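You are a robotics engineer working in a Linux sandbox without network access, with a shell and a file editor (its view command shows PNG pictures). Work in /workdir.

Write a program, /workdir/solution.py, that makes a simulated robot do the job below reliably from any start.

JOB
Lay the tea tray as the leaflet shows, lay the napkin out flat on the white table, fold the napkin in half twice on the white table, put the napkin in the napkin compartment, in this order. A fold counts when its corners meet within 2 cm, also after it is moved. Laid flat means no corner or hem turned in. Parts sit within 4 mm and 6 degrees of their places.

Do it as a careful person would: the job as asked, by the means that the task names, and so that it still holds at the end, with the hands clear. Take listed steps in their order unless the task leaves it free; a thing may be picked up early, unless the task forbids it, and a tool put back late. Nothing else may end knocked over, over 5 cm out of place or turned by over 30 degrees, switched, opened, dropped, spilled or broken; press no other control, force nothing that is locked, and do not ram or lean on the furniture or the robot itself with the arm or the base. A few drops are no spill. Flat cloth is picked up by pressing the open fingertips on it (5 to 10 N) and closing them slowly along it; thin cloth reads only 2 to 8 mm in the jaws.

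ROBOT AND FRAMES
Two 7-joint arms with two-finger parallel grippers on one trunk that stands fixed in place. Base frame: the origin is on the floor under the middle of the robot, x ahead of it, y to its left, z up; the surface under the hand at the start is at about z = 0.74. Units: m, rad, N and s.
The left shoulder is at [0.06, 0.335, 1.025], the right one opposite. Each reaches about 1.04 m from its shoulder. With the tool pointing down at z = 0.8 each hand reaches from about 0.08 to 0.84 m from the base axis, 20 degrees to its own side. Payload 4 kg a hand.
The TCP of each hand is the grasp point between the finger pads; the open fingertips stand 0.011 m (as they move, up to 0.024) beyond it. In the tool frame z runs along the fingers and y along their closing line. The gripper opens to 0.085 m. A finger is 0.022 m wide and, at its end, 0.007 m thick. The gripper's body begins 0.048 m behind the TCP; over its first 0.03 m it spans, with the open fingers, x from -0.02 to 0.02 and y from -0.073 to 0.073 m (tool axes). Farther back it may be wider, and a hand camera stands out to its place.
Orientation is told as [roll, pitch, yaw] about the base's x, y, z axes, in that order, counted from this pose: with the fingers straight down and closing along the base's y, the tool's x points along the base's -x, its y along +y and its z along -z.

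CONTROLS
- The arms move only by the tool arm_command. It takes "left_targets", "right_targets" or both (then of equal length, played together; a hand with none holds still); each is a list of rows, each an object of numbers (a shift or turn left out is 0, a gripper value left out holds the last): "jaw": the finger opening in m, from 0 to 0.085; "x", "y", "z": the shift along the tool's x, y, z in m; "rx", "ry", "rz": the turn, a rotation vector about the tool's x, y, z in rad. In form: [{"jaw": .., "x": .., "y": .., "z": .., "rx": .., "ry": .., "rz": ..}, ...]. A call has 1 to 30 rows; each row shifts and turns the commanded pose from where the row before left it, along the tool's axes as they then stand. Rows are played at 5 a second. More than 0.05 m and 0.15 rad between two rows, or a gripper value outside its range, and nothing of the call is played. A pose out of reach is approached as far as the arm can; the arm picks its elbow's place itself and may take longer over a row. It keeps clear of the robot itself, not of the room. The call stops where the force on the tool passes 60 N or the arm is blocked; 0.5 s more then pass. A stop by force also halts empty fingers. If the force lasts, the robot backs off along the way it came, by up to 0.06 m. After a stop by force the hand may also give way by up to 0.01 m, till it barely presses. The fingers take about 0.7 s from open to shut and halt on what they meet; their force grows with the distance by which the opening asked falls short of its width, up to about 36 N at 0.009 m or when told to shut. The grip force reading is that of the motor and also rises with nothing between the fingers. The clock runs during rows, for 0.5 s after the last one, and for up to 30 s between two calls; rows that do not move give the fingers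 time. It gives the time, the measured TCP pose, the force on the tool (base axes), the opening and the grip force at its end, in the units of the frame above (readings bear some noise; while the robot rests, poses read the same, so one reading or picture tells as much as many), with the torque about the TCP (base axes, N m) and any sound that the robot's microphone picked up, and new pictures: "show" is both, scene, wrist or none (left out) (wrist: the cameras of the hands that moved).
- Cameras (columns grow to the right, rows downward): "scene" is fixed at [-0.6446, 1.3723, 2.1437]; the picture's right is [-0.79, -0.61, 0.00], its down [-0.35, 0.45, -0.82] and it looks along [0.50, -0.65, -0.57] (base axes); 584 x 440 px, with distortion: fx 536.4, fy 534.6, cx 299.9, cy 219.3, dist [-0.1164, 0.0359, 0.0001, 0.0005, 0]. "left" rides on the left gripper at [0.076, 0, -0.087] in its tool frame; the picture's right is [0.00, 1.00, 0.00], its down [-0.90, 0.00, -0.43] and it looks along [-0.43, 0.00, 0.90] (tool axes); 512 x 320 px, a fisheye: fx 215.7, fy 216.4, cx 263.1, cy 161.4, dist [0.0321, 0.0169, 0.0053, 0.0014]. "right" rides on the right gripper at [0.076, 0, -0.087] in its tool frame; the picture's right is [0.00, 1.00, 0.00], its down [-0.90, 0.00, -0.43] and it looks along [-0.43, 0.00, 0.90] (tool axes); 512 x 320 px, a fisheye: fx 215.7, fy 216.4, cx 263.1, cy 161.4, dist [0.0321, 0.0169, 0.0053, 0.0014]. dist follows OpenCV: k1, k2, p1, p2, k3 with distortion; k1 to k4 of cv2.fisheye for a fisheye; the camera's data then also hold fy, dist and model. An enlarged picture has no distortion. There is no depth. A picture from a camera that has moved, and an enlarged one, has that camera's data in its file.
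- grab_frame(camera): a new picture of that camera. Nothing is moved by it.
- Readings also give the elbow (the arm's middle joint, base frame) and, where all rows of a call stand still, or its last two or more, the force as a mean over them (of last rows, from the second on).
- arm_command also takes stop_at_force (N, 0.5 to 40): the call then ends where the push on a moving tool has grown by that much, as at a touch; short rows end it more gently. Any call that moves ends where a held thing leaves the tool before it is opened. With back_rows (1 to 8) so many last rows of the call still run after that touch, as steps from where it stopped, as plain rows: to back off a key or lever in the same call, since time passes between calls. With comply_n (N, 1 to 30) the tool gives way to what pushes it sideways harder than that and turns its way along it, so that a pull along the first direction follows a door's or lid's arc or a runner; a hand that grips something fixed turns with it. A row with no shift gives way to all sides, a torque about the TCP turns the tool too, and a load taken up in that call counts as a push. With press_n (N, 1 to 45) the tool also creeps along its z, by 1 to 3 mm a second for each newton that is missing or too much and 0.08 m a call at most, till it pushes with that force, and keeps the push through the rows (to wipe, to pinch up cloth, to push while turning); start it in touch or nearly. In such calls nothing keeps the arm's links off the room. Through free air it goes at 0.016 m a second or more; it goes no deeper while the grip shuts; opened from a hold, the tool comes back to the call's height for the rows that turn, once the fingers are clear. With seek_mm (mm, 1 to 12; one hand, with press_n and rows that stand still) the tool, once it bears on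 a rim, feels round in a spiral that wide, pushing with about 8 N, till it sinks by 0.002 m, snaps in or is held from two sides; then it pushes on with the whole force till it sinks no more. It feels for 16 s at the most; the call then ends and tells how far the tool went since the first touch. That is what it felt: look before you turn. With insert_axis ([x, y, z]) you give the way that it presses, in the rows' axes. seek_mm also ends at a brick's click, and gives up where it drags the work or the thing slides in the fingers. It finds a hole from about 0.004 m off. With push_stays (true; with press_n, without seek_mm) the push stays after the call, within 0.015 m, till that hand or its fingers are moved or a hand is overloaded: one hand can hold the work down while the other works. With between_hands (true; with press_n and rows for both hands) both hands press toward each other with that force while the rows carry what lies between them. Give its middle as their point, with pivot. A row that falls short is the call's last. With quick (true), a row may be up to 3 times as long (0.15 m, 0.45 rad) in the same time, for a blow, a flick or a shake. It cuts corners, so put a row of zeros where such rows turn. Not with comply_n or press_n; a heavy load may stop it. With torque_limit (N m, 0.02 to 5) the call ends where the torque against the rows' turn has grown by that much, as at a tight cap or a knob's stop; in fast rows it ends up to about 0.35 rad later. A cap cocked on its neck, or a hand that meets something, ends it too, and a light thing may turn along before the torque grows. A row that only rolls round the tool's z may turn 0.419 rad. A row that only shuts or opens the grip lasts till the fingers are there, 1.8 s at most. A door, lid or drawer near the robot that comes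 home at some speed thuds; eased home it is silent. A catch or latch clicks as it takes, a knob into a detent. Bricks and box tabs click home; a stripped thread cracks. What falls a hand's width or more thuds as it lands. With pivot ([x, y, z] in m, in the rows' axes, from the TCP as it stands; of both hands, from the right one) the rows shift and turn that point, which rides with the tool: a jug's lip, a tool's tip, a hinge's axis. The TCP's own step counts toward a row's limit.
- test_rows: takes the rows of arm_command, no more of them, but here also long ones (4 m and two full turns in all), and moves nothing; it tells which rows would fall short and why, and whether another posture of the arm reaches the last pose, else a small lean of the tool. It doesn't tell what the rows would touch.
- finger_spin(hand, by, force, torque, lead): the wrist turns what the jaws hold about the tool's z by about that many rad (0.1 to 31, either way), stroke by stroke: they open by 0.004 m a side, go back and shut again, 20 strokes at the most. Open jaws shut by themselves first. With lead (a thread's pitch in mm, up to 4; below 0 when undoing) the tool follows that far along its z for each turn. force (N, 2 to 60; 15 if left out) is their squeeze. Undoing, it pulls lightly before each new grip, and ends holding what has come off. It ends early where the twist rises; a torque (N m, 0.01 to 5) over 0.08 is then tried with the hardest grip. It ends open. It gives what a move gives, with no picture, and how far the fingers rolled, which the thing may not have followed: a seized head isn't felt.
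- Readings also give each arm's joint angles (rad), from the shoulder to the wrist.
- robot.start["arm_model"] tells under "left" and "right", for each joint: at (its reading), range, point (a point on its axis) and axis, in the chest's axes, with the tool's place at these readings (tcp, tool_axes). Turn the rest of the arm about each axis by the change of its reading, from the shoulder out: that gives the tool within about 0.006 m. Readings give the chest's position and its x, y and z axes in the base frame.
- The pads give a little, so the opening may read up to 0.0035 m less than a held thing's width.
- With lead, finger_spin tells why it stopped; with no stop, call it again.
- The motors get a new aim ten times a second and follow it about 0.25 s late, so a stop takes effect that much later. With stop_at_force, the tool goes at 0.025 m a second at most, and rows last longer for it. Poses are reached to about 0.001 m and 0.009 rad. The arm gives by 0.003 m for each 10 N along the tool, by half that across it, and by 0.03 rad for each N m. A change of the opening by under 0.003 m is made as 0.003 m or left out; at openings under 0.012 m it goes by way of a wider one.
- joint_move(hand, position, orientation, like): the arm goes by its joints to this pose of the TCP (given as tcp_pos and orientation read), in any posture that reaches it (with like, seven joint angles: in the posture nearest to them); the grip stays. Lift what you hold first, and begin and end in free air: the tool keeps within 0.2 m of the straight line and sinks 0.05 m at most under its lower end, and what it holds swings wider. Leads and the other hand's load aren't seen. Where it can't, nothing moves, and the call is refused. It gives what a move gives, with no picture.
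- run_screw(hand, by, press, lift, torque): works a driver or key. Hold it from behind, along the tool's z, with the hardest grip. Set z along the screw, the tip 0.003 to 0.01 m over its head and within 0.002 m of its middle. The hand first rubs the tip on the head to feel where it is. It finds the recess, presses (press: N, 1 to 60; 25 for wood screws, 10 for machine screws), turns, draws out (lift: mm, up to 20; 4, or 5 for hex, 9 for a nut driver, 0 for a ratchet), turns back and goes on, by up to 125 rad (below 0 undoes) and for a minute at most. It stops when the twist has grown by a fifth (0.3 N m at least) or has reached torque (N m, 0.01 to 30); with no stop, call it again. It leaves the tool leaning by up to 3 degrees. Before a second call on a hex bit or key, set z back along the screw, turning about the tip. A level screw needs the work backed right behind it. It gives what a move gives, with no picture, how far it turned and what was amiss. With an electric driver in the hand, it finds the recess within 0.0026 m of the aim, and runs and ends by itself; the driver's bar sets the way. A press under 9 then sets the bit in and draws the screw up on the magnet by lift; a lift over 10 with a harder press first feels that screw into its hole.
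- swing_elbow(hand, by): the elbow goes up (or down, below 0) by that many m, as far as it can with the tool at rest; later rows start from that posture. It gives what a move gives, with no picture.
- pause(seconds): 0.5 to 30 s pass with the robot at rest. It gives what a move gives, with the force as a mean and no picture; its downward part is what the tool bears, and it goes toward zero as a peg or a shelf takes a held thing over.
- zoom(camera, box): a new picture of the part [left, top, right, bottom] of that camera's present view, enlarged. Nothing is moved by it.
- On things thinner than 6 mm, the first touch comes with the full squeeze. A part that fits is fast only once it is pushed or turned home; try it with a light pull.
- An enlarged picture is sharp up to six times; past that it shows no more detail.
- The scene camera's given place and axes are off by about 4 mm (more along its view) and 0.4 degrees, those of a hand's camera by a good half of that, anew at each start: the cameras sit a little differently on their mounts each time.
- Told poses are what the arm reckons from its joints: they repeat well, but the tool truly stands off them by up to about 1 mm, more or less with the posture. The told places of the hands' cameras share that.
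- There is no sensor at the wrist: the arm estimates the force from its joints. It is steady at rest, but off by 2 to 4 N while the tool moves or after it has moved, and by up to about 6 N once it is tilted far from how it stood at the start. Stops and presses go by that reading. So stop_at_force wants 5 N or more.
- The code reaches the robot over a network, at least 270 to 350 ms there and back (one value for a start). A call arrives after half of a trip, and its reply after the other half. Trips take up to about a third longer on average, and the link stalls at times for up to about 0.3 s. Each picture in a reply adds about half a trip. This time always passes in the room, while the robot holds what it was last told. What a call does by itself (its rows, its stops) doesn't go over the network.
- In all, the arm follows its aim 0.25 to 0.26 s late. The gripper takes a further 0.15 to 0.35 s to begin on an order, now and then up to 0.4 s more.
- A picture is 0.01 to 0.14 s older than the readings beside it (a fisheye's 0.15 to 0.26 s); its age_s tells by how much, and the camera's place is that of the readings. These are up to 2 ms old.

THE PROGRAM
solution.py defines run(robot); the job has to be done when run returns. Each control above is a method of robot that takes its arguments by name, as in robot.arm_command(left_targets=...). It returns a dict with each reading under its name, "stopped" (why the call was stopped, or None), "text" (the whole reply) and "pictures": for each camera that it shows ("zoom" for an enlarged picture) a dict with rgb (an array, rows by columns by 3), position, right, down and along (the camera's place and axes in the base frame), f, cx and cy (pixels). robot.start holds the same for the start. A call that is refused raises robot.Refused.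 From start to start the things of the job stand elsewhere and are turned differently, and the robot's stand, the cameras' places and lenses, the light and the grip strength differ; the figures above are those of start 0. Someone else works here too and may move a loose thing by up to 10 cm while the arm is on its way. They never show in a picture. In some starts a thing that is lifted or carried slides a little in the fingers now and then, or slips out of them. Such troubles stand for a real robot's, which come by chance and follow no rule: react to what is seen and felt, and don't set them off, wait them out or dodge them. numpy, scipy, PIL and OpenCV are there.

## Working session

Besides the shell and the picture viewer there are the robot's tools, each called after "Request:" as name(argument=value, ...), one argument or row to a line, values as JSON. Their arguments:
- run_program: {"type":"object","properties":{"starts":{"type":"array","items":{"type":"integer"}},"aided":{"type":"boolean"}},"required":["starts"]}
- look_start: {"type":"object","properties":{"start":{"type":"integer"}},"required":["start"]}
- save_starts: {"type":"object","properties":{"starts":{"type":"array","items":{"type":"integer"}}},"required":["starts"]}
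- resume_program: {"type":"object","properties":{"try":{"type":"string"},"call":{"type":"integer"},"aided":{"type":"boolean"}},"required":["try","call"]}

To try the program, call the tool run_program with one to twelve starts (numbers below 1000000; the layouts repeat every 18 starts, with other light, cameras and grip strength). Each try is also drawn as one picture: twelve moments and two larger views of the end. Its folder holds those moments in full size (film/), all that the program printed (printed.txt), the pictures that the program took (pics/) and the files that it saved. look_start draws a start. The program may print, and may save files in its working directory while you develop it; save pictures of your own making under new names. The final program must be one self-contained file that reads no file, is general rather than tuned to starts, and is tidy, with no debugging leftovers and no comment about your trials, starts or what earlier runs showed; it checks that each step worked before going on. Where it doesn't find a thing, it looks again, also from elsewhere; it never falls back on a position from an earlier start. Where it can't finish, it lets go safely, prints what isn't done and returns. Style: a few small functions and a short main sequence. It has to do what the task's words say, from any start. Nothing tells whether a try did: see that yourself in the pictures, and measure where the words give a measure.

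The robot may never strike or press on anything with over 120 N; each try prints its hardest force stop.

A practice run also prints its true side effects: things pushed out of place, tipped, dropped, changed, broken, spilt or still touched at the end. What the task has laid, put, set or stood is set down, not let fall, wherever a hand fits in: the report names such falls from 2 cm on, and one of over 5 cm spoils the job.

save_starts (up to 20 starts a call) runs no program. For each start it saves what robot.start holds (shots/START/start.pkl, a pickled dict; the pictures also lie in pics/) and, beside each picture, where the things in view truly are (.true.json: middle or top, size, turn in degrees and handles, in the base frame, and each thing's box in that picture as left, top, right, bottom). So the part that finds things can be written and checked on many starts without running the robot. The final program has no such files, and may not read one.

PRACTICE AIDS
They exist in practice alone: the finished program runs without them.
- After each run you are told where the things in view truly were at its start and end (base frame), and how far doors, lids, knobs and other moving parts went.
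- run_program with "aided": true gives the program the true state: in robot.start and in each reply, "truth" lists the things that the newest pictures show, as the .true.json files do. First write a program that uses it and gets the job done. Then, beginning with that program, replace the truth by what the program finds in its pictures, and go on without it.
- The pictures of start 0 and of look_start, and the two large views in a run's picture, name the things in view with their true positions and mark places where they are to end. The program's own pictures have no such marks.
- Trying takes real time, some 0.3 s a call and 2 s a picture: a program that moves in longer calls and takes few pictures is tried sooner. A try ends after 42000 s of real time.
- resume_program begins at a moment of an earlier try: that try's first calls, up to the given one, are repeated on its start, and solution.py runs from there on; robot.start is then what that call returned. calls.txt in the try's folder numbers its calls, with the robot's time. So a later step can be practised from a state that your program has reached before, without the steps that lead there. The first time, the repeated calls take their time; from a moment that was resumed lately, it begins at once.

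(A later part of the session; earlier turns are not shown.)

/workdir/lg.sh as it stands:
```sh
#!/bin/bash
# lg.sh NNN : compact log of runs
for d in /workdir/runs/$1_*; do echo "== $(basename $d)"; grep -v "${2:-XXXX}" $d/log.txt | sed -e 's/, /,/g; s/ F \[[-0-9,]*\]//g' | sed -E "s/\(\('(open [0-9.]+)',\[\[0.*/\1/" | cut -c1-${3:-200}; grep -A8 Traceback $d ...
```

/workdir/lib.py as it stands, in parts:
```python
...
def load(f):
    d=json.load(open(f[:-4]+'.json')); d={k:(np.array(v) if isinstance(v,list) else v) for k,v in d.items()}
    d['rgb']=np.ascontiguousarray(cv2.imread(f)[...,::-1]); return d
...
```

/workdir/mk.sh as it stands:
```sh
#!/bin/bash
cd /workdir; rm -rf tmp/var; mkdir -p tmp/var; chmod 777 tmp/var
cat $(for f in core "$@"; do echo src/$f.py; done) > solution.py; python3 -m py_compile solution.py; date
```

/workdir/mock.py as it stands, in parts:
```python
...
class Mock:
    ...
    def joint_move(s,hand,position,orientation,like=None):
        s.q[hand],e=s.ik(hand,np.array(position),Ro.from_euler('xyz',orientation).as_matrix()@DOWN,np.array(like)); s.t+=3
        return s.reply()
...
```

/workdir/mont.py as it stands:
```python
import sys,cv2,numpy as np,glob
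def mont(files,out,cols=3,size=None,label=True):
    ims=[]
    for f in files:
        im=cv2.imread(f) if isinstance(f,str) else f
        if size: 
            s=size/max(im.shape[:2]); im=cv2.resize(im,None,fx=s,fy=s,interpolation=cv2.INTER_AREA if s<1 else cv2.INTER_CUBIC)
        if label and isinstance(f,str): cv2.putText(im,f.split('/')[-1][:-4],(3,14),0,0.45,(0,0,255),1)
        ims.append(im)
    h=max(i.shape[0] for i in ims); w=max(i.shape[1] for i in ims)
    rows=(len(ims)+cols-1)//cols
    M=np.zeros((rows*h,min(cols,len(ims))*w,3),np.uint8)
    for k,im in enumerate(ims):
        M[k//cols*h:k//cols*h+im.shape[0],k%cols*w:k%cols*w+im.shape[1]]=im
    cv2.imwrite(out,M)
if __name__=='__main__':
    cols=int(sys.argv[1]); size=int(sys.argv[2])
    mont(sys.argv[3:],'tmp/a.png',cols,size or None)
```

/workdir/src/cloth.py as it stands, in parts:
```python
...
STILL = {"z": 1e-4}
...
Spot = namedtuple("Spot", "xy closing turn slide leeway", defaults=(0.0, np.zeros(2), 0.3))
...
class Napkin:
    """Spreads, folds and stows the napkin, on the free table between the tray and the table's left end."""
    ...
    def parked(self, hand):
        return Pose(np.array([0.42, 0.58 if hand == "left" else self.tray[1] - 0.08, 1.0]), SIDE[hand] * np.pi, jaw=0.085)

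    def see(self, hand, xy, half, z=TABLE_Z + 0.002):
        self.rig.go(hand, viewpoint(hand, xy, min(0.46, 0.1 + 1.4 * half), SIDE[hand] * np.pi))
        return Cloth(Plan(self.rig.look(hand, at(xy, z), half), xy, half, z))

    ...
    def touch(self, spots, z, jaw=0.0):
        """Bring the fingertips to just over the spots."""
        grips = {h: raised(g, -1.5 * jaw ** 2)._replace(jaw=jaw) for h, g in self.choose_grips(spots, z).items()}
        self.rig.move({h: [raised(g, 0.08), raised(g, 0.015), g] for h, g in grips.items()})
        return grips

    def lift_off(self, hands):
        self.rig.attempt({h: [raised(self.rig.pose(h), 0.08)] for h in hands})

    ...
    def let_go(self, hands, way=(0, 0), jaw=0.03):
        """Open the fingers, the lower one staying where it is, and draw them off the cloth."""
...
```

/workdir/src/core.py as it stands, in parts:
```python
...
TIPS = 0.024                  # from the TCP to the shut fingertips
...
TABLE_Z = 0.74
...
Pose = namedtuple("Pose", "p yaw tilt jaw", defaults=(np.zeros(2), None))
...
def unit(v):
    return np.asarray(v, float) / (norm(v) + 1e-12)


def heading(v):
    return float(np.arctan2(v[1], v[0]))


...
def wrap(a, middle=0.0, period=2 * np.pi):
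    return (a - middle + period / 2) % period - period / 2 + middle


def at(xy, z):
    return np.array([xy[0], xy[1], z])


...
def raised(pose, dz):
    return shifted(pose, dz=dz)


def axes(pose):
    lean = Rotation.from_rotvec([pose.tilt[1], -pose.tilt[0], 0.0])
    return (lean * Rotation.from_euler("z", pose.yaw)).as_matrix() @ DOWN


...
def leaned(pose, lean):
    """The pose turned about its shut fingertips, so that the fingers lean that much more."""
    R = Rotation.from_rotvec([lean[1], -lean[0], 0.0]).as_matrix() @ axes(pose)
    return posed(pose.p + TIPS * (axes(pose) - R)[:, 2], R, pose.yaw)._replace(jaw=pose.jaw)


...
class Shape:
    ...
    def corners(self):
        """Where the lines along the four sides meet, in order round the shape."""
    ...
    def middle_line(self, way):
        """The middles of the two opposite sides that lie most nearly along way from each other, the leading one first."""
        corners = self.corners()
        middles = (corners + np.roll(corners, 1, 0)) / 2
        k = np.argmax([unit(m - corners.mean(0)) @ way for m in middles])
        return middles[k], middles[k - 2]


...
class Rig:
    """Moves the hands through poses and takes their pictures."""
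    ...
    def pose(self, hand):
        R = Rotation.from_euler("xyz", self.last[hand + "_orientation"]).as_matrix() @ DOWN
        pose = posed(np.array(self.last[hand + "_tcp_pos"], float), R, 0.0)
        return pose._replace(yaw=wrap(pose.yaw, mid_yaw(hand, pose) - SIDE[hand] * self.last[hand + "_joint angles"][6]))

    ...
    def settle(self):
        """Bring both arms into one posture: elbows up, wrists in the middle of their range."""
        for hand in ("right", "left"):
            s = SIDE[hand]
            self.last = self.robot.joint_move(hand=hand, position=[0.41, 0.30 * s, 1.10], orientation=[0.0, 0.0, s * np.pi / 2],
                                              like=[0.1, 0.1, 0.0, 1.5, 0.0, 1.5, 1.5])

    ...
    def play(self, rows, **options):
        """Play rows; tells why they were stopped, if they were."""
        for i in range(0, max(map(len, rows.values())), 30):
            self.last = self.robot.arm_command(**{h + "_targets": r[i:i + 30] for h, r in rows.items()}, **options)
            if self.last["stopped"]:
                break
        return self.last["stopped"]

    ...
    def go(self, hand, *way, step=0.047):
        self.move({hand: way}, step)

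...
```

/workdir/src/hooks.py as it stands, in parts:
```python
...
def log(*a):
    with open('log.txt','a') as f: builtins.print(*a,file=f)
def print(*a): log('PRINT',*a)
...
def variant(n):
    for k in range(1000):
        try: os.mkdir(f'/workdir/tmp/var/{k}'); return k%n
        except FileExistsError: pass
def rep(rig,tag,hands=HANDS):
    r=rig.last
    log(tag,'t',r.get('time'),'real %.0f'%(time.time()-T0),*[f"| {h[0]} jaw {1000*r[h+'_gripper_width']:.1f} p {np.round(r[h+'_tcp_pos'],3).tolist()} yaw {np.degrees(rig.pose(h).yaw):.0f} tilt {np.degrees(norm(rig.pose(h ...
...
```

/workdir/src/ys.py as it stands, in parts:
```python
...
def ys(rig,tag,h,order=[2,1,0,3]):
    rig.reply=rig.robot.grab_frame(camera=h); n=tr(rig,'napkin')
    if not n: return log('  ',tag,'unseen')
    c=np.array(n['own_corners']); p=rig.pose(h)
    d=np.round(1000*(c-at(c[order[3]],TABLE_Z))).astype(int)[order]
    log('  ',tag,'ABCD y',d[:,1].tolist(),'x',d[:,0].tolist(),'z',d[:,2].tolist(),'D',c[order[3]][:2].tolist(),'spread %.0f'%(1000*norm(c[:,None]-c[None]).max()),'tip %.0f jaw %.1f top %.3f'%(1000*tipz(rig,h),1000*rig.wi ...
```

```bash
cd /workdir && ./lg.sh 047 XXXX 220 | head -20; ls runs/047_start3 runs/047_start3/pics | head -40 | tr '\n' ' '; python3 mont.py 2 480 $(ls runs/047_start3/pics/*.png | sed -n '2p;3p;4p;5p')
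```

```text
== 047_start3
[1.321,0.623,1.607,1.801,2.505,-1.403,-2.728] Pose(p=array([ 0.42  ,-0.2097, 0.9982]),yaw=-3.1431793071670864,tilt=array([0.00300635,0.00399522]),jaw=None)
[0.051,0.093,-0.038,1.587,0.007,1.461,1.478] Pose(p=array([ 0.41  ,-0.2999, 1.1002]),yaw=-1.57299699999675,tilt=array([ 0.00199339,-0.0030044 ]),jaw=None)
VIEW 0 area 0.26 sides [144,139,138,138] misfit [6,4] (('open 0.26 SPREAD 14',[[3,8],[1,-3],[-2,-1],[-3,-5]],[0.459,0.246,0.746]),0.76)
   over ABCD y [4,2,13,0] x [1,4,6,0] z [10,9,1,2] D [0.456,0.241] spread 14 tip 2 jaw 36.3 top 0.759
over t 339.8 real 155 | r jaw 36.3 p [0.52,0.116,0.766] yaw -182 tilt 0
[0.988,1.1,0.536,1.038,-0.527,1.127,-0.508]
   gripped ABCD y [2,2,14,0] x [0,3,6,0] z [7,7,1,2] D [0.451,0.24] spread 15 tip 2 jaw 0.0 top 0.760
   lifted ABCD y [2,2,14,0] x [1,3,6,0] z [7,7,1,2] D [0.451,0.24] spread 15 tip 18 jaw 0.0 top 0.760
   slid ABCD y [2,2,14,0] x [1,3,6,0] z [7,7,1,2] D [0.451,0.24] spread 15 tip 27 jaw 0.0 top 0.760
   slid ABCD y [2,2,14,0] x [1,3,6,0] z [7,7,1,2] D [0.451,0.24] spread 15 tip 26 jaw 0.0 top 0.760
   slid ABCD y [2,2,14,0] x [1,3,6,0] z [7,7,1,2] D [0.451,0.24] spread 15 tip 12 jaw 0.0 top 0.760
   opened ABCD y [2,2,14,0] x [1,3,6,0] z [7,7,1,2] D [0.451,0.24] spread 15 tip 11 jaw 30.0 top 0.760
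   released ABCD y [2,2,14,0] x [1,3,6,0] z [7,7,1,2] D [0.451,0.24] spread 15 tip 91 jaw 30.0 top 0.760
Traceback (most recent call last):
  File "solution.py", line 809, in run
runs/047_start3: calls.txt film film.png log.txt pics printed.txt solution.py v00.png  runs/047_start3/pics: 159_zoom.json 159_zoom.png 161_right.json 161_right.png 163_right.json 163_right.png 165_right.json 165_right.png 169_right.json 169_right.png 171_right.json 171_right.png 174_right.json 174_right.png 176_right.json 176_right.png 178_right.json 178_right.png 180_zoom.json 180_zoom.png 
```

View /workdir/tmp/a.png

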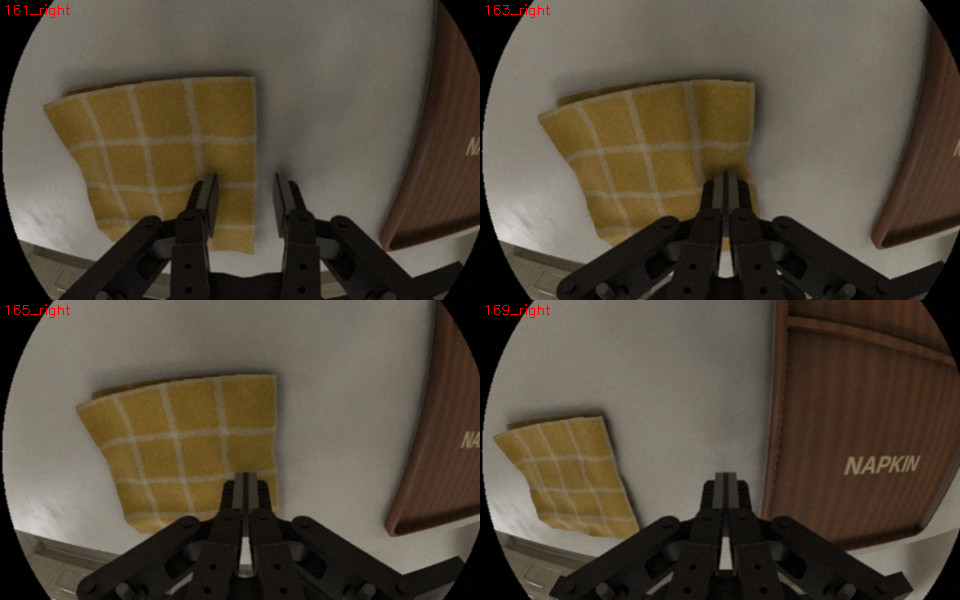

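```bash
cd /workdir
cat > src/f5.py <<'E'
def opened(pose,jaw):
    R=axes(pose)
    return pose._replace(p=pose.p+R[:,1]*np.sign(R[2,1])*jaw/2+1.5*jaw**2*R[:,2],jaw=jaw)
def run(robot):
    v=variant(3); lean,pin,deep=[(0.8,0,0.012),(0.8,1,0.014),(0.5,0,0.016)][v]; log(lean,pin,deep)
    rig=Rig(robot); rig.mount['left']=np.array([0.3,0.6,-1.9,-2.1,0.2,0])*1e-3
    nap=Napkin(rig,np.array([0.605,-0.13]))
    rig.last=robot.joint_move(hand='right',position=[0.41,-0.30,1.10],orientation=[0,0,-np.pi/2],like=[0.1,0.1,0,1.5,0,1.5,1.5])
    sq=nap.see('left',np.array([0.52,0.185]),0.14)
    crease,hem=sq.middle_line(-Y); inward=unit(hem-crease)
    if pin:
        nap.touch({'left':Spot(crease+0.08*inward,0.0,leeway=0)},TABLE_Z+0.006,0.04); rig.play({'left':[STILL]*4},press_n=5,push_stays=True)
    else: rig.go('left',nap.parked('left'))
    yaw=wrap(heading(inward)+np.pi/2,-np.pi,np.pi)
    def tips(xy,up,yaw=yaw,way=inward): return leaned(Pose(at(xy,TABLE_Z+TIPS+up+0.007*np.sin(lean)),yaw),lean*way)
    a=opened(tips(crease-0.015*inward,0.0005),0.03); g=tips(crease+deep*inward,0.0005)
    rig.go('right',raised(a,0.08),raised(a,0.01),a); rep(rig,'start',['right']); log(rig.last['right_joint angles'])
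    rig.go('right',opened(g,0.03),step=0.007); ys(rig,'under','right')
    rig.go('right',*[opened(g,j) for j in (0.024,0.018,0.012,0.006,0,0)]); ys(rig,'gripped','right')
    if pin: nap.lift_off(['left']); rig.go('left',nap.parked('left'))
    place=nap.tray+[-0.06,-0.035]
    stops=[(crease-0.01*Y,0.02),((place[0],nap.tray[1]+0.15),0.022),(place+0.05*Y,0.022),(place+0.01*Y,0.008),(place,0.007)]
    for k,(xy,up) in enumerate(stops):
        rig.go('right',tips(xy,up,-np.pi,Y),step=0.015)
        if k in (1,2,4): ys(rig,'slid','right')
    rep(rig,'down',['right'])
    nap.let_go(['right'],-Y); ys(rig,'released','right')
    nap.see('right',nap.tray-0.06*X,0.17)
E
./mk.sh cloth hooks ys f5
```

```text
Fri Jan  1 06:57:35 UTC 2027
```

Request:
resume_program(
  try="046_start3",
  call=118,
  aided=true,
)

```text
start 3: the program ran to its end; ended at 365 s after 21 calls; force stops 0; side effects: none; picture: runs/048_start3/film.png
truly, at the start (base frame, m): coaster middle [0.467, -0.528, 0.748], turned -74.0 degrees; teacup middle [0.689, -0.342, 0.773], turned -92.0 degrees; teacup cover middle [0.527, -0.423, 0.753], turned 123.0 degrees; sugar pot middle [0.817, -0.382, 0.761], turned -69.0 degrees; sugar pot lid middle [0.581, -0.314, 0.753], turned 122.0 degrees; creamer middle [0.686, -0.474, 0.766], turned -137.0 degrees; napkin middle [0.533, 0.193, 0.757], its own corners [[0.596, 0.203, 0.741], [0.561, 0.266, 0.755], [0.448, 0.284, 0.744], [0.58, 0.165, 0.741]], 22% lying open; white table top [0.745, 0.07, 0.74], turned 90.0 degrees; napkin compartment top [0.545, -0.13, 0.746], turned -90.0 degrees; tea tray middle [0.605, -0.13, 0.749], turned -90.0 degrees
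truly, at the end (base frame, m): coaster middle [0.467, -0.528, 0.748], turned -74.0 degrees; teacup middle [0.689, -0.342, 0.773], turned -92.0 degrees; teacup cover middle [0.527, -0.423, 0.753], turned 123.0 degrees; sugar pot middle [0.817, -0.382, 0.761], turned -69.0 degrees; sugar pot lid middle [0.581, -0.314, 0.753], turned 122.0 degrees; creamer middle [0.686, -0.474, 0.766], turned -137.0 degrees; napkin middle [0.542, -0.101, 0.749], its own corners [[0.482, -0.023, 0.749], [0.482, -0.037, 0.754], [0.475, -0.048, 0.751], [0.478, -0.035, 0.748]], 27% lying open; white table top [0.745, 0.07, 0.74], turned 90.0 degrees; napkin compartment top [0.544, -0.13, 0.746], turned -90.0 degrees; tea tray middle [0.605, -0.13, 0.749], turned -90.0 degrees; leaflet middle [0.894, -0.096, 0.873], turned -88.0 degrees
```

```bash
cd /workdir && ./lg.sh 048 XXXX 220 | head -20; python3 mont.py 3 400 $(ls runs/048_start3/pics/*.png | sed -n '2,8p')
```

```text
== 048_start3
0.8 0 0.012
VIEW 0 area 0.27 sides [146,139,138,139] misfit [6,3] (('open 0.26 SPREAD 14',[[3,8],[1,-3],[-2,-1],[-3,-5]],[0.459,0.246,0.746]),0.76)
start t 343.7 real 56 | r jaw 29.6 p [0.521,0.088,0.773] yaw -181 tilt 46
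[0.213,1.0,-0.302,1.663,-1.241,0.518,0.75]
   under ABCD y [4,2,13,0] x [1,4,6,0] z [10,8,1,2] D [0.456,0.242] spread 14 tip 16 jaw 29.6 top 0.760
   gripped ABCD y [-2,2,14,0] x [3,4,6,0] z [8,8,1,2] D [0.456,0.242] spread 18 tip 8 jaw 9.7 top 0.763
   slid ABCD y [-4,0,14,0] x [2,3,5,0] z [6,6,1,2] D [0.474,0.136] spread 19 tip 28 jaw 10.1 top 0.774
   slid ABCD y [-13,-1,12,0] x [-4,4,4,0] z [28,24,16,20] D [0.477,0.007] spread 29 tip 27 jaw 10.1 top 0.780
   slid ABCD y [-14,-2,12,0] x [-3,4,4,0] z [11,14,9,8] D [0.478,-0.035] spread 27 tip 14 jaw 9.7 top 0.768
down t 359.0 real 169 | r jaw 9.7 p [0.545,-0.182,0.771] yaw -180 tilt 46
   released ABCD y [-13,-2,12,0] x [-3,4,4,0] z [11,14,9,8] D [0.478,-0.035] spread 26 tip 93 jaw 29.6 top 0.768
VIEW 1 area 0.27 sides [154,138,140,141] misfit [10,8] (('open 0.27 SPREAD 26',[[3,13],[3,-1],[-4,-12],[-1,1]],[0.479,-0.036,0.75]),0.768)
```

View /workdir/tmp/a.png

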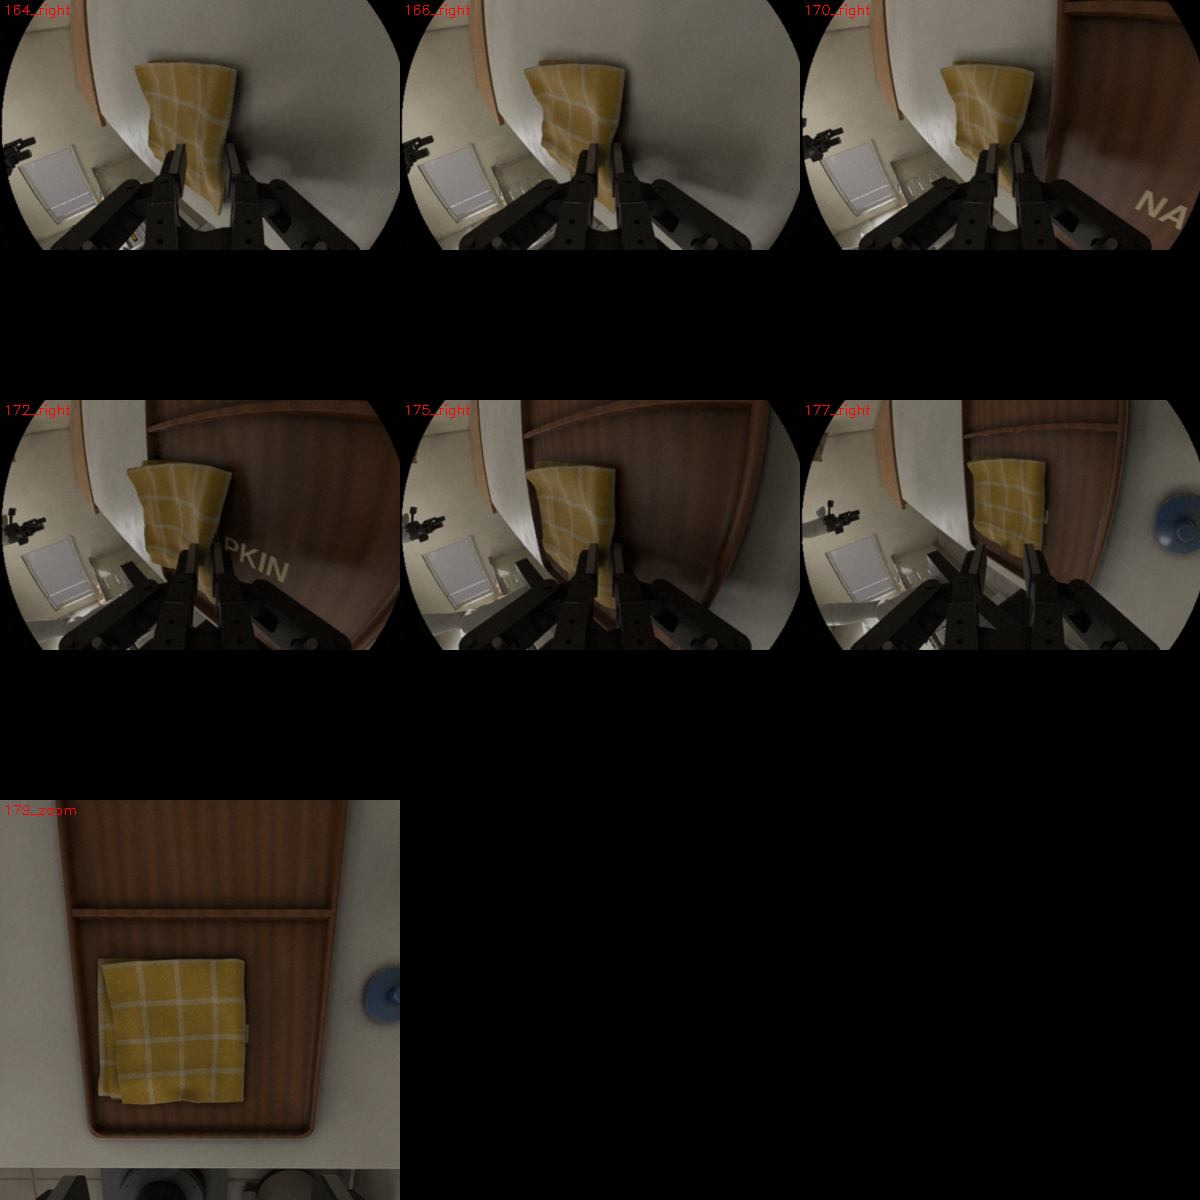

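```bash
cd /workdir
cat > src/f6.py <<'E'
def iron(nap,hand,xy,way,z,press,wide=0.08,stay=1.0):
    rig=nap.rig
    g=nap.touch({hand:Spot(xy,heading(way),slide=wide/2*way,leeway=0)},z)[hand]
    s=float(axes(g)[:2,1]@way)
    rig.play({hand:[STILL]*5},press_n=press); ys(rig,'down',hand)
    rig.play({hand:[{**STILL,'jaw':float(j),'y':s*stay*wide/20} for j in np.linspace(0,wide,11)[1:]]+[STILL]*2},press_n=press); ys(rig,'ironed',hand)
    nap.lift_off([hand]); ys(rig,'left',hand)
def run(robot):
    rig=Rig(robot); nap=Napkin(rig,np.array([0.605,-0.13]))
    sq=nap.see('right',nap.tray-0.06*X,0.12,0.75)
    cs=sq.corners(); c=cs[np.argmax(cs@[-1,-1])]; k=cs[np.argmax(cs@[-1,1])]; way=unit(k-c)
    for start,press in ((0.04,4),(0.014,4),(0.04,8)):
        log(start,press)
        iron(nap,'right',c+start*way+0.013*X,way,0.746+0.012,press)
        sq=nap.see('right',nap.tray-0.06*X,0.12,0.75)
        cs=sq.corners(); c=cs[np.argmax(cs@[-1,-1])]
E
./mk.sh cloth hooks ys f6; tail -1 runs/048_start3/calls.txt
```

```text
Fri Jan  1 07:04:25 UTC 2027
139 364.9 s zoom
```

Request:
resume_program(
  try="048_start3",
  call=139,
  aided=true,
)

```text
start 3: the program ran to its end; ended at 404 s after 29 calls; force stops 0; side effects: none; picture: runs/049_start3/film.png
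truly, at the start (base frame, m): coaster middle [0.467, -0.528, 0.748], turned -74.0 degrees; teacup middle [0.689, -0.342, 0.773], turned -92.0 degrees; teacup cover middle [0.527, -0.423, 0.753], turned 123.0 degrees; sugar pot middle [0.817, -0.382, 0.761], turned -69.0 degrees; sugar pot lid middle [0.581, -0.314, 0.753], turned 122.0 degrees; creamer middle [0.686, -0.474, 0.766], turned -137.0 degrees; napkin middle [0.533, 0.193, 0.757], its own corners [[0.596, 0.203, 0.741], [0.561, 0.266, 0.755], [0.448, 0.284, 0.744], [0.58, 0.165, 0.741]], 22% lying open; white table top [0.745, 0.07, 0.74], turned 90.0 degrees; napkin compartment top [0.545, -0.13, 0.746], turned -90.0 degrees; tea tray middle [0.605, -0.13, 0.749], turned -90.0 degrees
truly, at the end (base frame, m): coaster middle [0.467, -0.528, 0.748], turned -74.0 degrees; teacup middle [0.689, -0.342, 0.773], turned -92.0 degrees; teacup cover middle [0.527, -0.423, 0.753], turned 123.0 degrees; sugar pot middle [0.817, -0.382, 0.761], turned -69.0 degrees; sugar pot lid middle [0.581, -0.314, 0.753], turned 122.0 degrees; creamer middle [0.686, -0.474, 0.766], turned -137.0 degrees; napkin middle [0.543, -0.098, 0.749], its own corners [[0.483, -0.021, 0.748], [0.482, -0.034, 0.752], [0.482, -0.031, 0.754], [0.478, -0.035, 0.748]], 27% lying open; white table top [0.745, 0.07, 0.74], turned 90.0 degrees; napkin compartment top [0.544, -0.13, 0.746], turned -90.0 degrees; tea tray middle [0.605, -0.13, 0.749], turned -90.0 degrees; leaflet middle [0.894, -0.096, 0.873], turned -88.0 degrees
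```

```bash
cd /workdir && ./lg.sh 049 XXXX 220 | head -24; python3 mont.py 4 300 runs/049_start3/v*.png
```

```text
== 049_start3
VIEW 0 area 0.26 sides [138,151,135,136] misfit [9,8] (('open 0.27 SPREAD 26',[[3,13],[3,-1],[-4,-12],[-1,1]],[0.479,-0.036,0.75]),0.768)
0.04 4
   down ABCD y [-13,-2,12,0] x [-3,4,4,0] z [11,14,9,8] D [0.478,-0.035] spread 26 tip 14 jaw 0.0 top 0.768
   ironed ABCD y [-6,-2,12,0] x [0,4,4,0] z [14,14,9,8] D [0.478,-0.035] spread 19 tip 5 jaw 80.3 top 0.766
   left ABCD y [-6,-2,12,0] x [0,4,4,0] z [14,14,9,8] D [0.478,-0.035] spread 19 tip 86 jaw 80.3 top 0.766
VIEW 1 area 0.26 sides [149,134,136,138] misfit [8,6] (('open 0.27 SPREAD 19',[[2,11],[2,-3],[-2,-7],[-2,-1]],[0.48,-0.034,0.751]),0.766)
0.014 4
   down ABCD y [-6,-2,12,0] x [0,4,4,0] z [14,14,9,8] D [0.478,-0.035] spread 19 tip 14 jaw 0.0 top 0.766
   ironed ABCD y [-5,-2,12,0] x [1,4,4,0] z [14,14,9,8] D [0.478,-0.035] spread 18 tip 6 jaw 80.3 top 0.766
   left ABCD y [-5,-2,12,0] x [1,4,4,0] z [14,14,9,8] D [0.478,-0.035] spread 18 tip 86 jaw 80.3 top 0.766
VIEW 2 area 0.26 sides [149,134,137,138] misfit [6,5] (('open 0.27 SPREAD 18',[[2,11],[2,-3],[-1,-6],[-2,-1]],[0.48,-0.034,0.751]),0.766)
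0.04 8
   down ABCD y [-5,-2,12,0] x [1,4,4,0] z [14,14,9,8] D [0.478,-0.035] spread 18 tip 9 jaw 0.0 top 0.766
   ironed ABCD y [7,1,14,0] x [3,4,7,0] z [12,8,6,6] D [0.478,-0.035] spread 16 tip -2 jaw 80.7 top 0.763
   left ABCD y [4,1,14,0] x [4,4,5,0] z [14,12,8,8] D [0.478,-0.035] spread 15 tip 75 jaw 80.0 top 0.761
VIEW 3 area 0.26 sides [146,134,137,138] misfit [4,4] (('open 0.27 SPREAD 15',[[2,9],[1,-4],[1,-1],[-3,-5]],[0.481,-0.03,0.75]),0.761)
```

View /workdir/tmp/a.png

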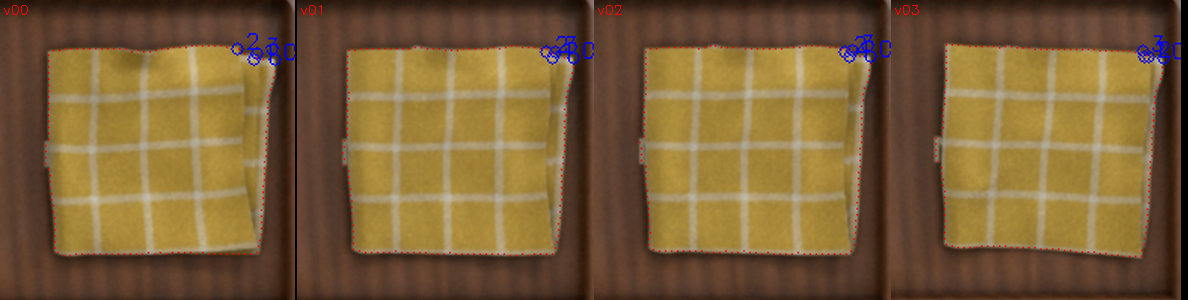

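```bash
cd /workdir
for d in runs/039_*; do echo "$(basename $d): $(grep -E '^(VIEW|DO|FLAT|SETBACK|PRINT)' $d/log.txt | sed -E 's/^VIEW ([0-9]+) area ([0-9.]+).*misfit \[([0-9]+), ([0-9]+)\].*/v\1:\2(\3)/; s/^DO ([a-z_]+) real [0-9]+/\1/; s/^PRINT.*/!/' | tr '\n' ' ' | sed 's/fold_once.*//')"; done
```

```text
039_start0: v0:0.22(13) untangle v1:0.22(10) v2:0.26(37) v3:0.32(44) v4:0.31(36) v5:0.36(69) v6:0.30(10) v7:0.34(63) v8:0.59(6) lay_again [-0.1, -1.0] False v9:0.72(17) lay_again [-1.0, 0.0] False v10:0.74(12) lay_again [1.0, 0.1] False v11:0.90(15) lay_again [0.0, -1.0] False v12:0.91(15) turn_out v13:0.94(7) turn_out v14:0.93(5) untangle v15:0.93(4) ! SETBACK the napkin would not lie flat 
039_start1: v0:0.25(14) untangle v1:0.25(13) v2:0.18(21) v3:0.26(21) v4:0.28(35) v5:0.37(13) v6:0.34(22) v7:0.49(49) v8:0.48(25) v9:0.89(10) lay_again [0.9, -0.3] False v10:0.91(4) lay_again [-1.0, -0.1] False v11:0.99(7) lay_again [1.0, 0.0] False v12:1.02(6) FLAT v13:1.02(6) v14:1.02(5) v15:1.02(5) v16:1.02(5) 
039_start2: v0:0.24(18) untangle v1:0.24(19) ! v2:0.18(25) untangle v3:0.18(27) v4:0.31(24) v5:0.38(25) v6:0.29(26) v7:0.38(32) v8:0.36(27) v9:0.60(17) ! v10:0.21(26) untangle v11:0.21(26) v12:0.29(353) v13:0.29(287) v14:0.34(299) v15:0.76(5) lay_again [-0.1, -1.0] False v16:1.00(8) turn_out v17:0.99(7) FLAT v18:1.00(7) v19:1.00(7) v20:1.00(7) v21:0.99(7) 
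039_start3: v0:0.22(13) untangle v1:0.22(15) v2:0.22(35) v3:0.27(31) v4:0.44(57) v5:0.43(57) v6:0.55(34) v7:0.54(23) v8:0.96(5) lay_again [1.0, -0.2] False v9:0.99(5) FLAT v10:0.99(5) v11:0.99(5) v12:0.99(5) v13:1.00(5) 
039_start4: v0:0.25(15) untangle v1:0.25(15) v2:0.34(17) v3:0.34(17) v4:0.42(13) v5:0.65(12) untangle v6:0.65(12) v7:0.34(30) v8:0.34(30) v9:0.43(136) v10:0.42(23) v11:0.76(20) untangle v12:0.76(20) v13:0.32(39) v14:0.32(39) v15:0.39(33) v16:0.67(20) lay_again [-0.1, -1.0] False v17:0.90(27) untangle v18:0.90(27) v19:0.37(28) v20:0.37(29) v21:0.45(20) v22:0.44(23) v23:0.81(28) untangle v24:0.82(27) v25:0.33(30) v26:0.33(30) v27:0.48(38) v28:0.77(25) lay_again [-1.0, 0.0] False v29:0.82(24) lay_again [-0.1, -1.0] False SETBACK the napkin would not lie flat 
039_start5: v0:0.21(23) untangle v1:0.21(23) v2:0.41(21) v3:0.53(31) ! v4:0.26(39) untangle v5:0.26(36) v6:0.26(22) v7:0.36(27) v8:0.30(24) v9:0.38(28) v10:0.32(25) v11:0.41(33) v12:0.81(4) lay_again [0.0, 1.0] False v13:0.99(13) turn_out v14:0.99(8) turn_out v15:0.99(6) FLAT v16:0.99(6) v17:0.99(7) v18:0.99(6) v19:0.98(6) 
039_start6: v0:0.20(28) untangle v1:0.20(30) v2:0.33(16) v3:0.40(41) v4:0.29(31) v5:0.36(40) v6:0.33(24) v7:0.48(26) v8:0.75(7) lay_again [1.0, 0.3] False v9:0.88(5) lay_again [-1.0, 0.0] False v10:0.85(7) lay_again [1.0, 0.0] False v11:0.89(7) lay_again [-1.0, 0.1] False v12:0.90(6) untangle v13:0.90(6) v14:0.33(28) v15:0.42(49) v16:0.40(29) v17:0.50(11) v18:0.51(68) v19:0.48(12) v20:0.90(10) lay_again [1.0, -0.1] False v21:0.88(8) lay_again [1.0, 0.1] False SETBACK the napkin would not lie flat 
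039_start7: v0:0.26(33) untangle v1:0.26(33) v2:0.42(31) v3:0.43(31) v4:0.50(98) v5:0.80(20) lay_again [-0.1, -1.0] False ! v6:0.34(15) untangle v7:0.34(15) v8:0.37(26) v9:0.47(30) v10:0.34(32) v11:0.43(30) v12:0.38(31) v13:0.40(434) v14:0.92(11) lay_again [0.0, -1.0] False v15:0.99(19) turn_out v16:0.96(21) lay_again [0.0, -1.0] True v17:0.89(23) lay_again [0.0, 1.0] False v18:0.90(25) lay_again [-0.0, 1.0] False SETBACK the napkin would not lie flat 
```

```bash
cd /workdir && r=runs/039_start; python3 mont.py 6 250 ${r}0/v{08,09,10,11,12,14}.png ${r}1/v{09,10,11,12}.png ${r}2/v{15,16}.png ${r}4/v{05,11,16,17,23,29}.png ${r}6/v{08,09,10,11,12,20}.png ${r}7/v{05,14,15,16,17,18}.png
```

```text
(no output)
```

View /workdir/tmp/a.png

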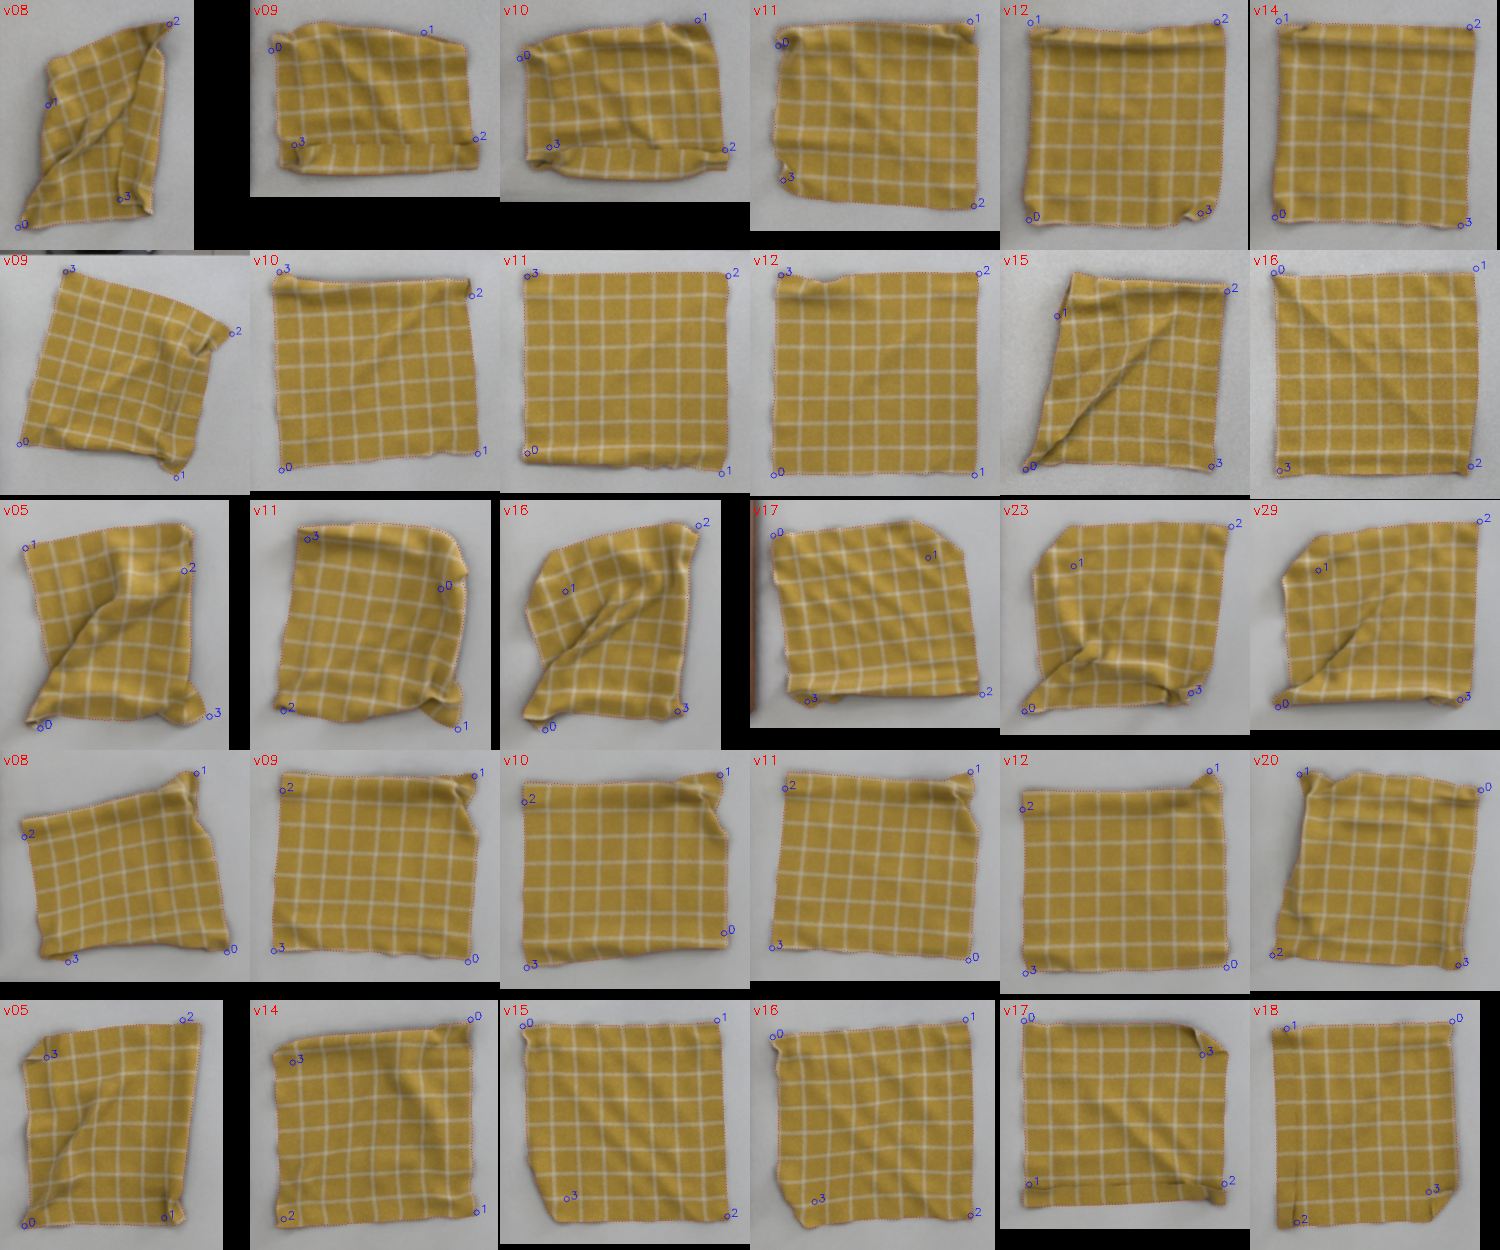

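```bash
cd /workdir && python3 - <<'E'
import pickle,json,glob,numpy as np
s=pickle.load(open('shots/3/start.pkl','rb'))
for h in ('left','right'):
    m=s['arm_model'][h]
    J=m['joints'] if 'joints' in m else m
    print(h,[j['range'] for j in J] if isinstance(J,list) else m)
for k in range(18):
    f=glob.glob(f'shots/{k}/pics/*scene.true.json')
    if not f: continue
    T={t['name']:t for t in json.load(open(f[0]))['things']}
    print(k,T['white table']['top'][:2],'leaflet',T.get('leaflet',{}).get('centre'),T.get('leaflet',{}).get('size'),'nap',T['napkin']['centre'][:2])
E
cat mock.py | head -60; python3 mont.py 2 600 shots/0/pics/*scene.png shots/3/pics/*scene.png
```

```text
left {'at': [-0.18082, 0.54524, -0.76515, 1.49592, 0.38729, 1.25507, 2.50804], 'range': [[-3.05433, 3.05433], [-2.19911, 2.19911], [-3.05433, 3.05433], [0.03491, 2.53073], [-3.05433, 3.05433], [-2.04204, 2.04204], [-3.05433, 3.05433]], 'point': [[0.06, 0.33, -0.1284], [0.059, 0.3353, 0.0], [0.1652, 0.3612, 0.1799], [0.2697, 0.3756, 0.362], [0.4267, 0.2533, 0.2999], [0.5079, 0.1936, 0.2672], [0.508, 0.1933, 0.0997]], 'axis': [[0.0, 0.0, -1.0], [-0.1798, 0.9837, 0.0], [0.5102, 0.0933, 0.855], [0.4529, 0.816, -0.3592], [0.7672, -0.5619, -0.3091], [0.5909, 0.8068, 0.0], [0.0012, -0.0008, -1.0]], 'slides': [False, False, False, False, False, False, False], 'tcp': [0.5081, 0.1932, -0.0423], 'tool_axes': [[-1.0, -0.0013, -0.0012], [-0.0013, 1.0, -0.0008], [0.0012, -0.0008, -1.0]]}
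right {'at': [-0.4592, 0.56514, -1.16501, 1.42419, 0.51697, 1.48266, 2.45062], 'range': [[-3.05433, 3.05433], [-2.19911, 2.19911], [-3.05433, 3.05433], [0.03491, 2.53073], [-3.05433, 3.05433], [-2.04204, 2.04204], [-3.05433, 3.05433]], 'point': [[0.06, -0.33, -0.1284], [0.0576, -0.3348, 0.0], [0.1558, -0.3905, 0.1777], [0.2535, -0.436, 0.3585], [0.4103, -0.2994, 0.3438], [0.4916, -0.2321, 0.3347], [0.4919, -0.2318, 0.1672]], 'axis': [[0.0, 0.0, 1.0], [0.4432, 0.8964, 0.0], [-0.48, 0.2374, -0.8445], [-0.5206, 0.6977, 0.492], [-0.7686, -0.6339, 0.0857], [-0.6363, 0.7714, -0.0004], [-0.002, -0.0012, 1.0]], 'slides': [False, False, False, False, False, False, False], 'tcp': [0.4922, -0.2316, 0.0252], 'tool_axes': [[-1.0, 0.0014, -0.002], [0.0014, 1.0, 0.0012], [0.002, 0.0012, -1.0]]}
0 [0.595, 0.07] leaflet [0.773, 0.061, 0.873] [0.42, 0.193, 0.265] nap [0.447, 0.116]
1 [0.745, 0.02] leaflet None None nap [0.568, 0.082]
2 [0.695, 0.02] leaflet [0.891, -0.06, 0.873] [0.42, 0.193, 0.265] nap [0.585, 0.082]
3 [0.745, 0.07] leaflet None None nap [0.533, 0.193]
4 [0.695, 0.02] leaflet None None nap [0.47, 0.114]
5 [0.595, 0.07] leaflet [0.791, -0.005, 0.873] [0.42, 0.193, 0.265] nap [0.411, 0.18]
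6 [0.695, 0.07] leaflet [0.862, -0.029, 0.873] [0.42, 0.193, 0.265] nap [0.6, 0.237]
7 [0.645, 0.12] leaflet [0.862, 0.088, 0.873] [0.42, 0.193, 0.265] nap [0.423, 0.24]
8 [0.695, -0.03] leaflet [0.857, -0.049, 0.873] [0.42, 0.193, 0.265] nap [0.542, 0.113]
9 [0.745, 0.07] leaflet None None nap [0.536, 0.14]
10 [0.645, 0.07] leaflet [0.813, -0.147, 0.873] [0.42, 0.193, 0.265] nap [0.499, 0.202]
11 [0.645, -0.03] leaflet None None nap [0.521, 0.013]
12 [0.645, -0.03] leaflet [0.842, -0.164, 0.873] [0.42, 0.193, 0.265] nap [0.49, 0.098]
13 [0.695, 0.02] leaflet None None nap [0.513, 0.093]
14 [0.595, 0.02] leaflet [0.78, -0.065, 0.873] [0.42, 0.193, 0.265] nap [0.494, 0.122]
15 [0.695, 0.07] leaflet [0.879, 0.001, 0.873] [0.42, 0.193, 0.265] nap [0.578, 0.247]
16 [0.745, 0.07] leaflet None None nap [0.634, 0.155]
17 [0.645, 0.07] leaflet None None nap [0.48, 0.237]
"""Kinematic stand-in: checks row limits, reach and joint ranges; replays one picture."""
import pickle,json,numpy as np,sys,glob,cv2
from scipy.spatial.transform import Rotation as Ro
DOWN=np.diag([-1.,1,-1])
class Mock:
    class Refused(Exception): pass
    def __init__(s,start):
        d=pickle.load(open(f'/workdir/shots/{start}/start.pkl','rb')); s.start=d; s.m=d['arm_model']
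        T={}
        for c in ('scene','left','right'):
            for t in json.load(open(f'/workdir/shots/{start}/pics/000_{c}.true.json'))['things']: T[t['name']]=t
        d['truth']=list(T.values()); s.q={h:np.array(s.m[h]['at']) for h in ('left','right')}; s.jaw={'left':.085,'right':.085}; s.t=0
    def fk(s,h,q):
        m=s.m[h]; R=np.eye(3); p=np.zeros(3); P=[];A=[]
        for i in range(7):
            a=np.array(m['axis'][i]); a=a/np.linalg.norm(a); o=np.array(m['point'][i])
            P.append(R@o+p); A.append(R@a)
            Q=Ro.from_rotvec(a*(q[i]-m['at'][i])).as_matrix(); p=p+R@(o-Q@o); R=R@Q
        z=np.array([0,0,1.025])
        return R@m['tcp']+p+z, Ro.from_matrix(R@np.array(m['tool_axes']).T).as_matrix(), np.array(P)+z, np.array(A)
    def ik(s,h,p,R,q):
        lo,hi=np.array(s.m[h]['range']).T
        for _ in range(40):
            c,S,P,A=s.fk(h,q); e=np.r_[p-c,0.3*Ro.from_matrix(R@S.T).as_rotvec()]
            if np.linalg.norm(e)<2e-4: break
            J=np.vstack([np.cross(A,c-P).T,0.3*A.T]); dq=J.T@np.linalg.solve(J@J.T+1e-4*np.eye(6),e)
            free=~(((q+dq)>hi)|((q+dq)<lo))
            if not free.all(): J=J*free; dq=J.T@np.linalg.solve(J@J.T+1e-4*np.eye(6),e)
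            q=np.clip(q+dq*min(1,0.3/abs(dq).max()),lo,hi)
        return q,np.linalg.norm(e)
    def reply(s,text=''):
        r={'stopped':None,'text':text,'time':round(s.t,1),'truth':s.start['truth'],'pictures':{}}
        for h in s.q:
            p,R,P,A=s.fk(h,s.q[h]); r[h+'_tcp_pos']=p.round(4).tolist(); r[h+'_orientation']=Ro.from_matrix(R@DOWN).as_euler('xyz').round(4).tolist()
            r[h+'_gripper_width']=max(s.jaw[h],0.003); r[h+'_joint angles']=s.q[h].round(2).tolist(); r[h+'_contact_force']=[0,0,0]; r[h+'_elbow']=P[3].round(3).tolist()
        return r
    def arm_command(s,left_targets=None,right_targets=None,**k):
        for h,rows in (('left',left_targets),('right',right_targets)):
            if not rows: continue
            assert len(rows)<=30; p,R=s.fk(h,s.q[h])[:2]
            for i,r in enumerate(rows):
                d=np.array([r.get(a,0) for a in 'xyz']); w=np.array([r.get('r'+a,0) for a in 'xyz']); f=3 if k.get('quick') else 1
                assert np.linalg.norm(d)<=.05*f and np.linalg.norm(w)<=.15*f,(d,w)
                p=p+R@d; R=R@Ro.from_rotvec(w).as_matrix(); s.jaw[h]=r.get('jaw',s.jaw[h])
                s.q[h],e=s.ik(h,p,R,s.q[h])
                lo,hi=np.array(s.m[h]['range']).T
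                if e>2e-3 or ((s.q[h]>hi-.01)|(s.q[h]<lo+.01)).any(): print('MOCK limit t=%.0f'%s.t,h,'row',i,p.round(3),round(e,3),s.q[h].round(2))
        if k.get('press_n'): pass
        s.t+=len(left_targets or right_targets)*.2+.9
        return s.reply()
    def joint_move(s,hand,position,orientation,like=None):
        s.q[hand],e=s.ik(hand,np.array(position),Ro.from_euler('xyz',orientation).as_matrix()@DOWN,np.array(like)); s.t+=3
        return s.reply()
    def swing_elbow(s,hand,by): return s.reply()
    def pause(s,seconds): return s.reply()
    def grab_frame(s,camera): return s.reply()
    def zoom(s,camera,box):
        r=s.reply(); p,R=s.fk(camera,s.q[camera])[:2]; o=p+R@[0.076,0,-0.087]
        im=np.full((512,512,3),170,np.uint8); k=int(0.07/(o[2]-0.74)*300)
        cv2.fillPoly(im,[np.array([[256-k,256],[256,256-k],[256+k,256],[256,256+k]])],(150,110,30))
```

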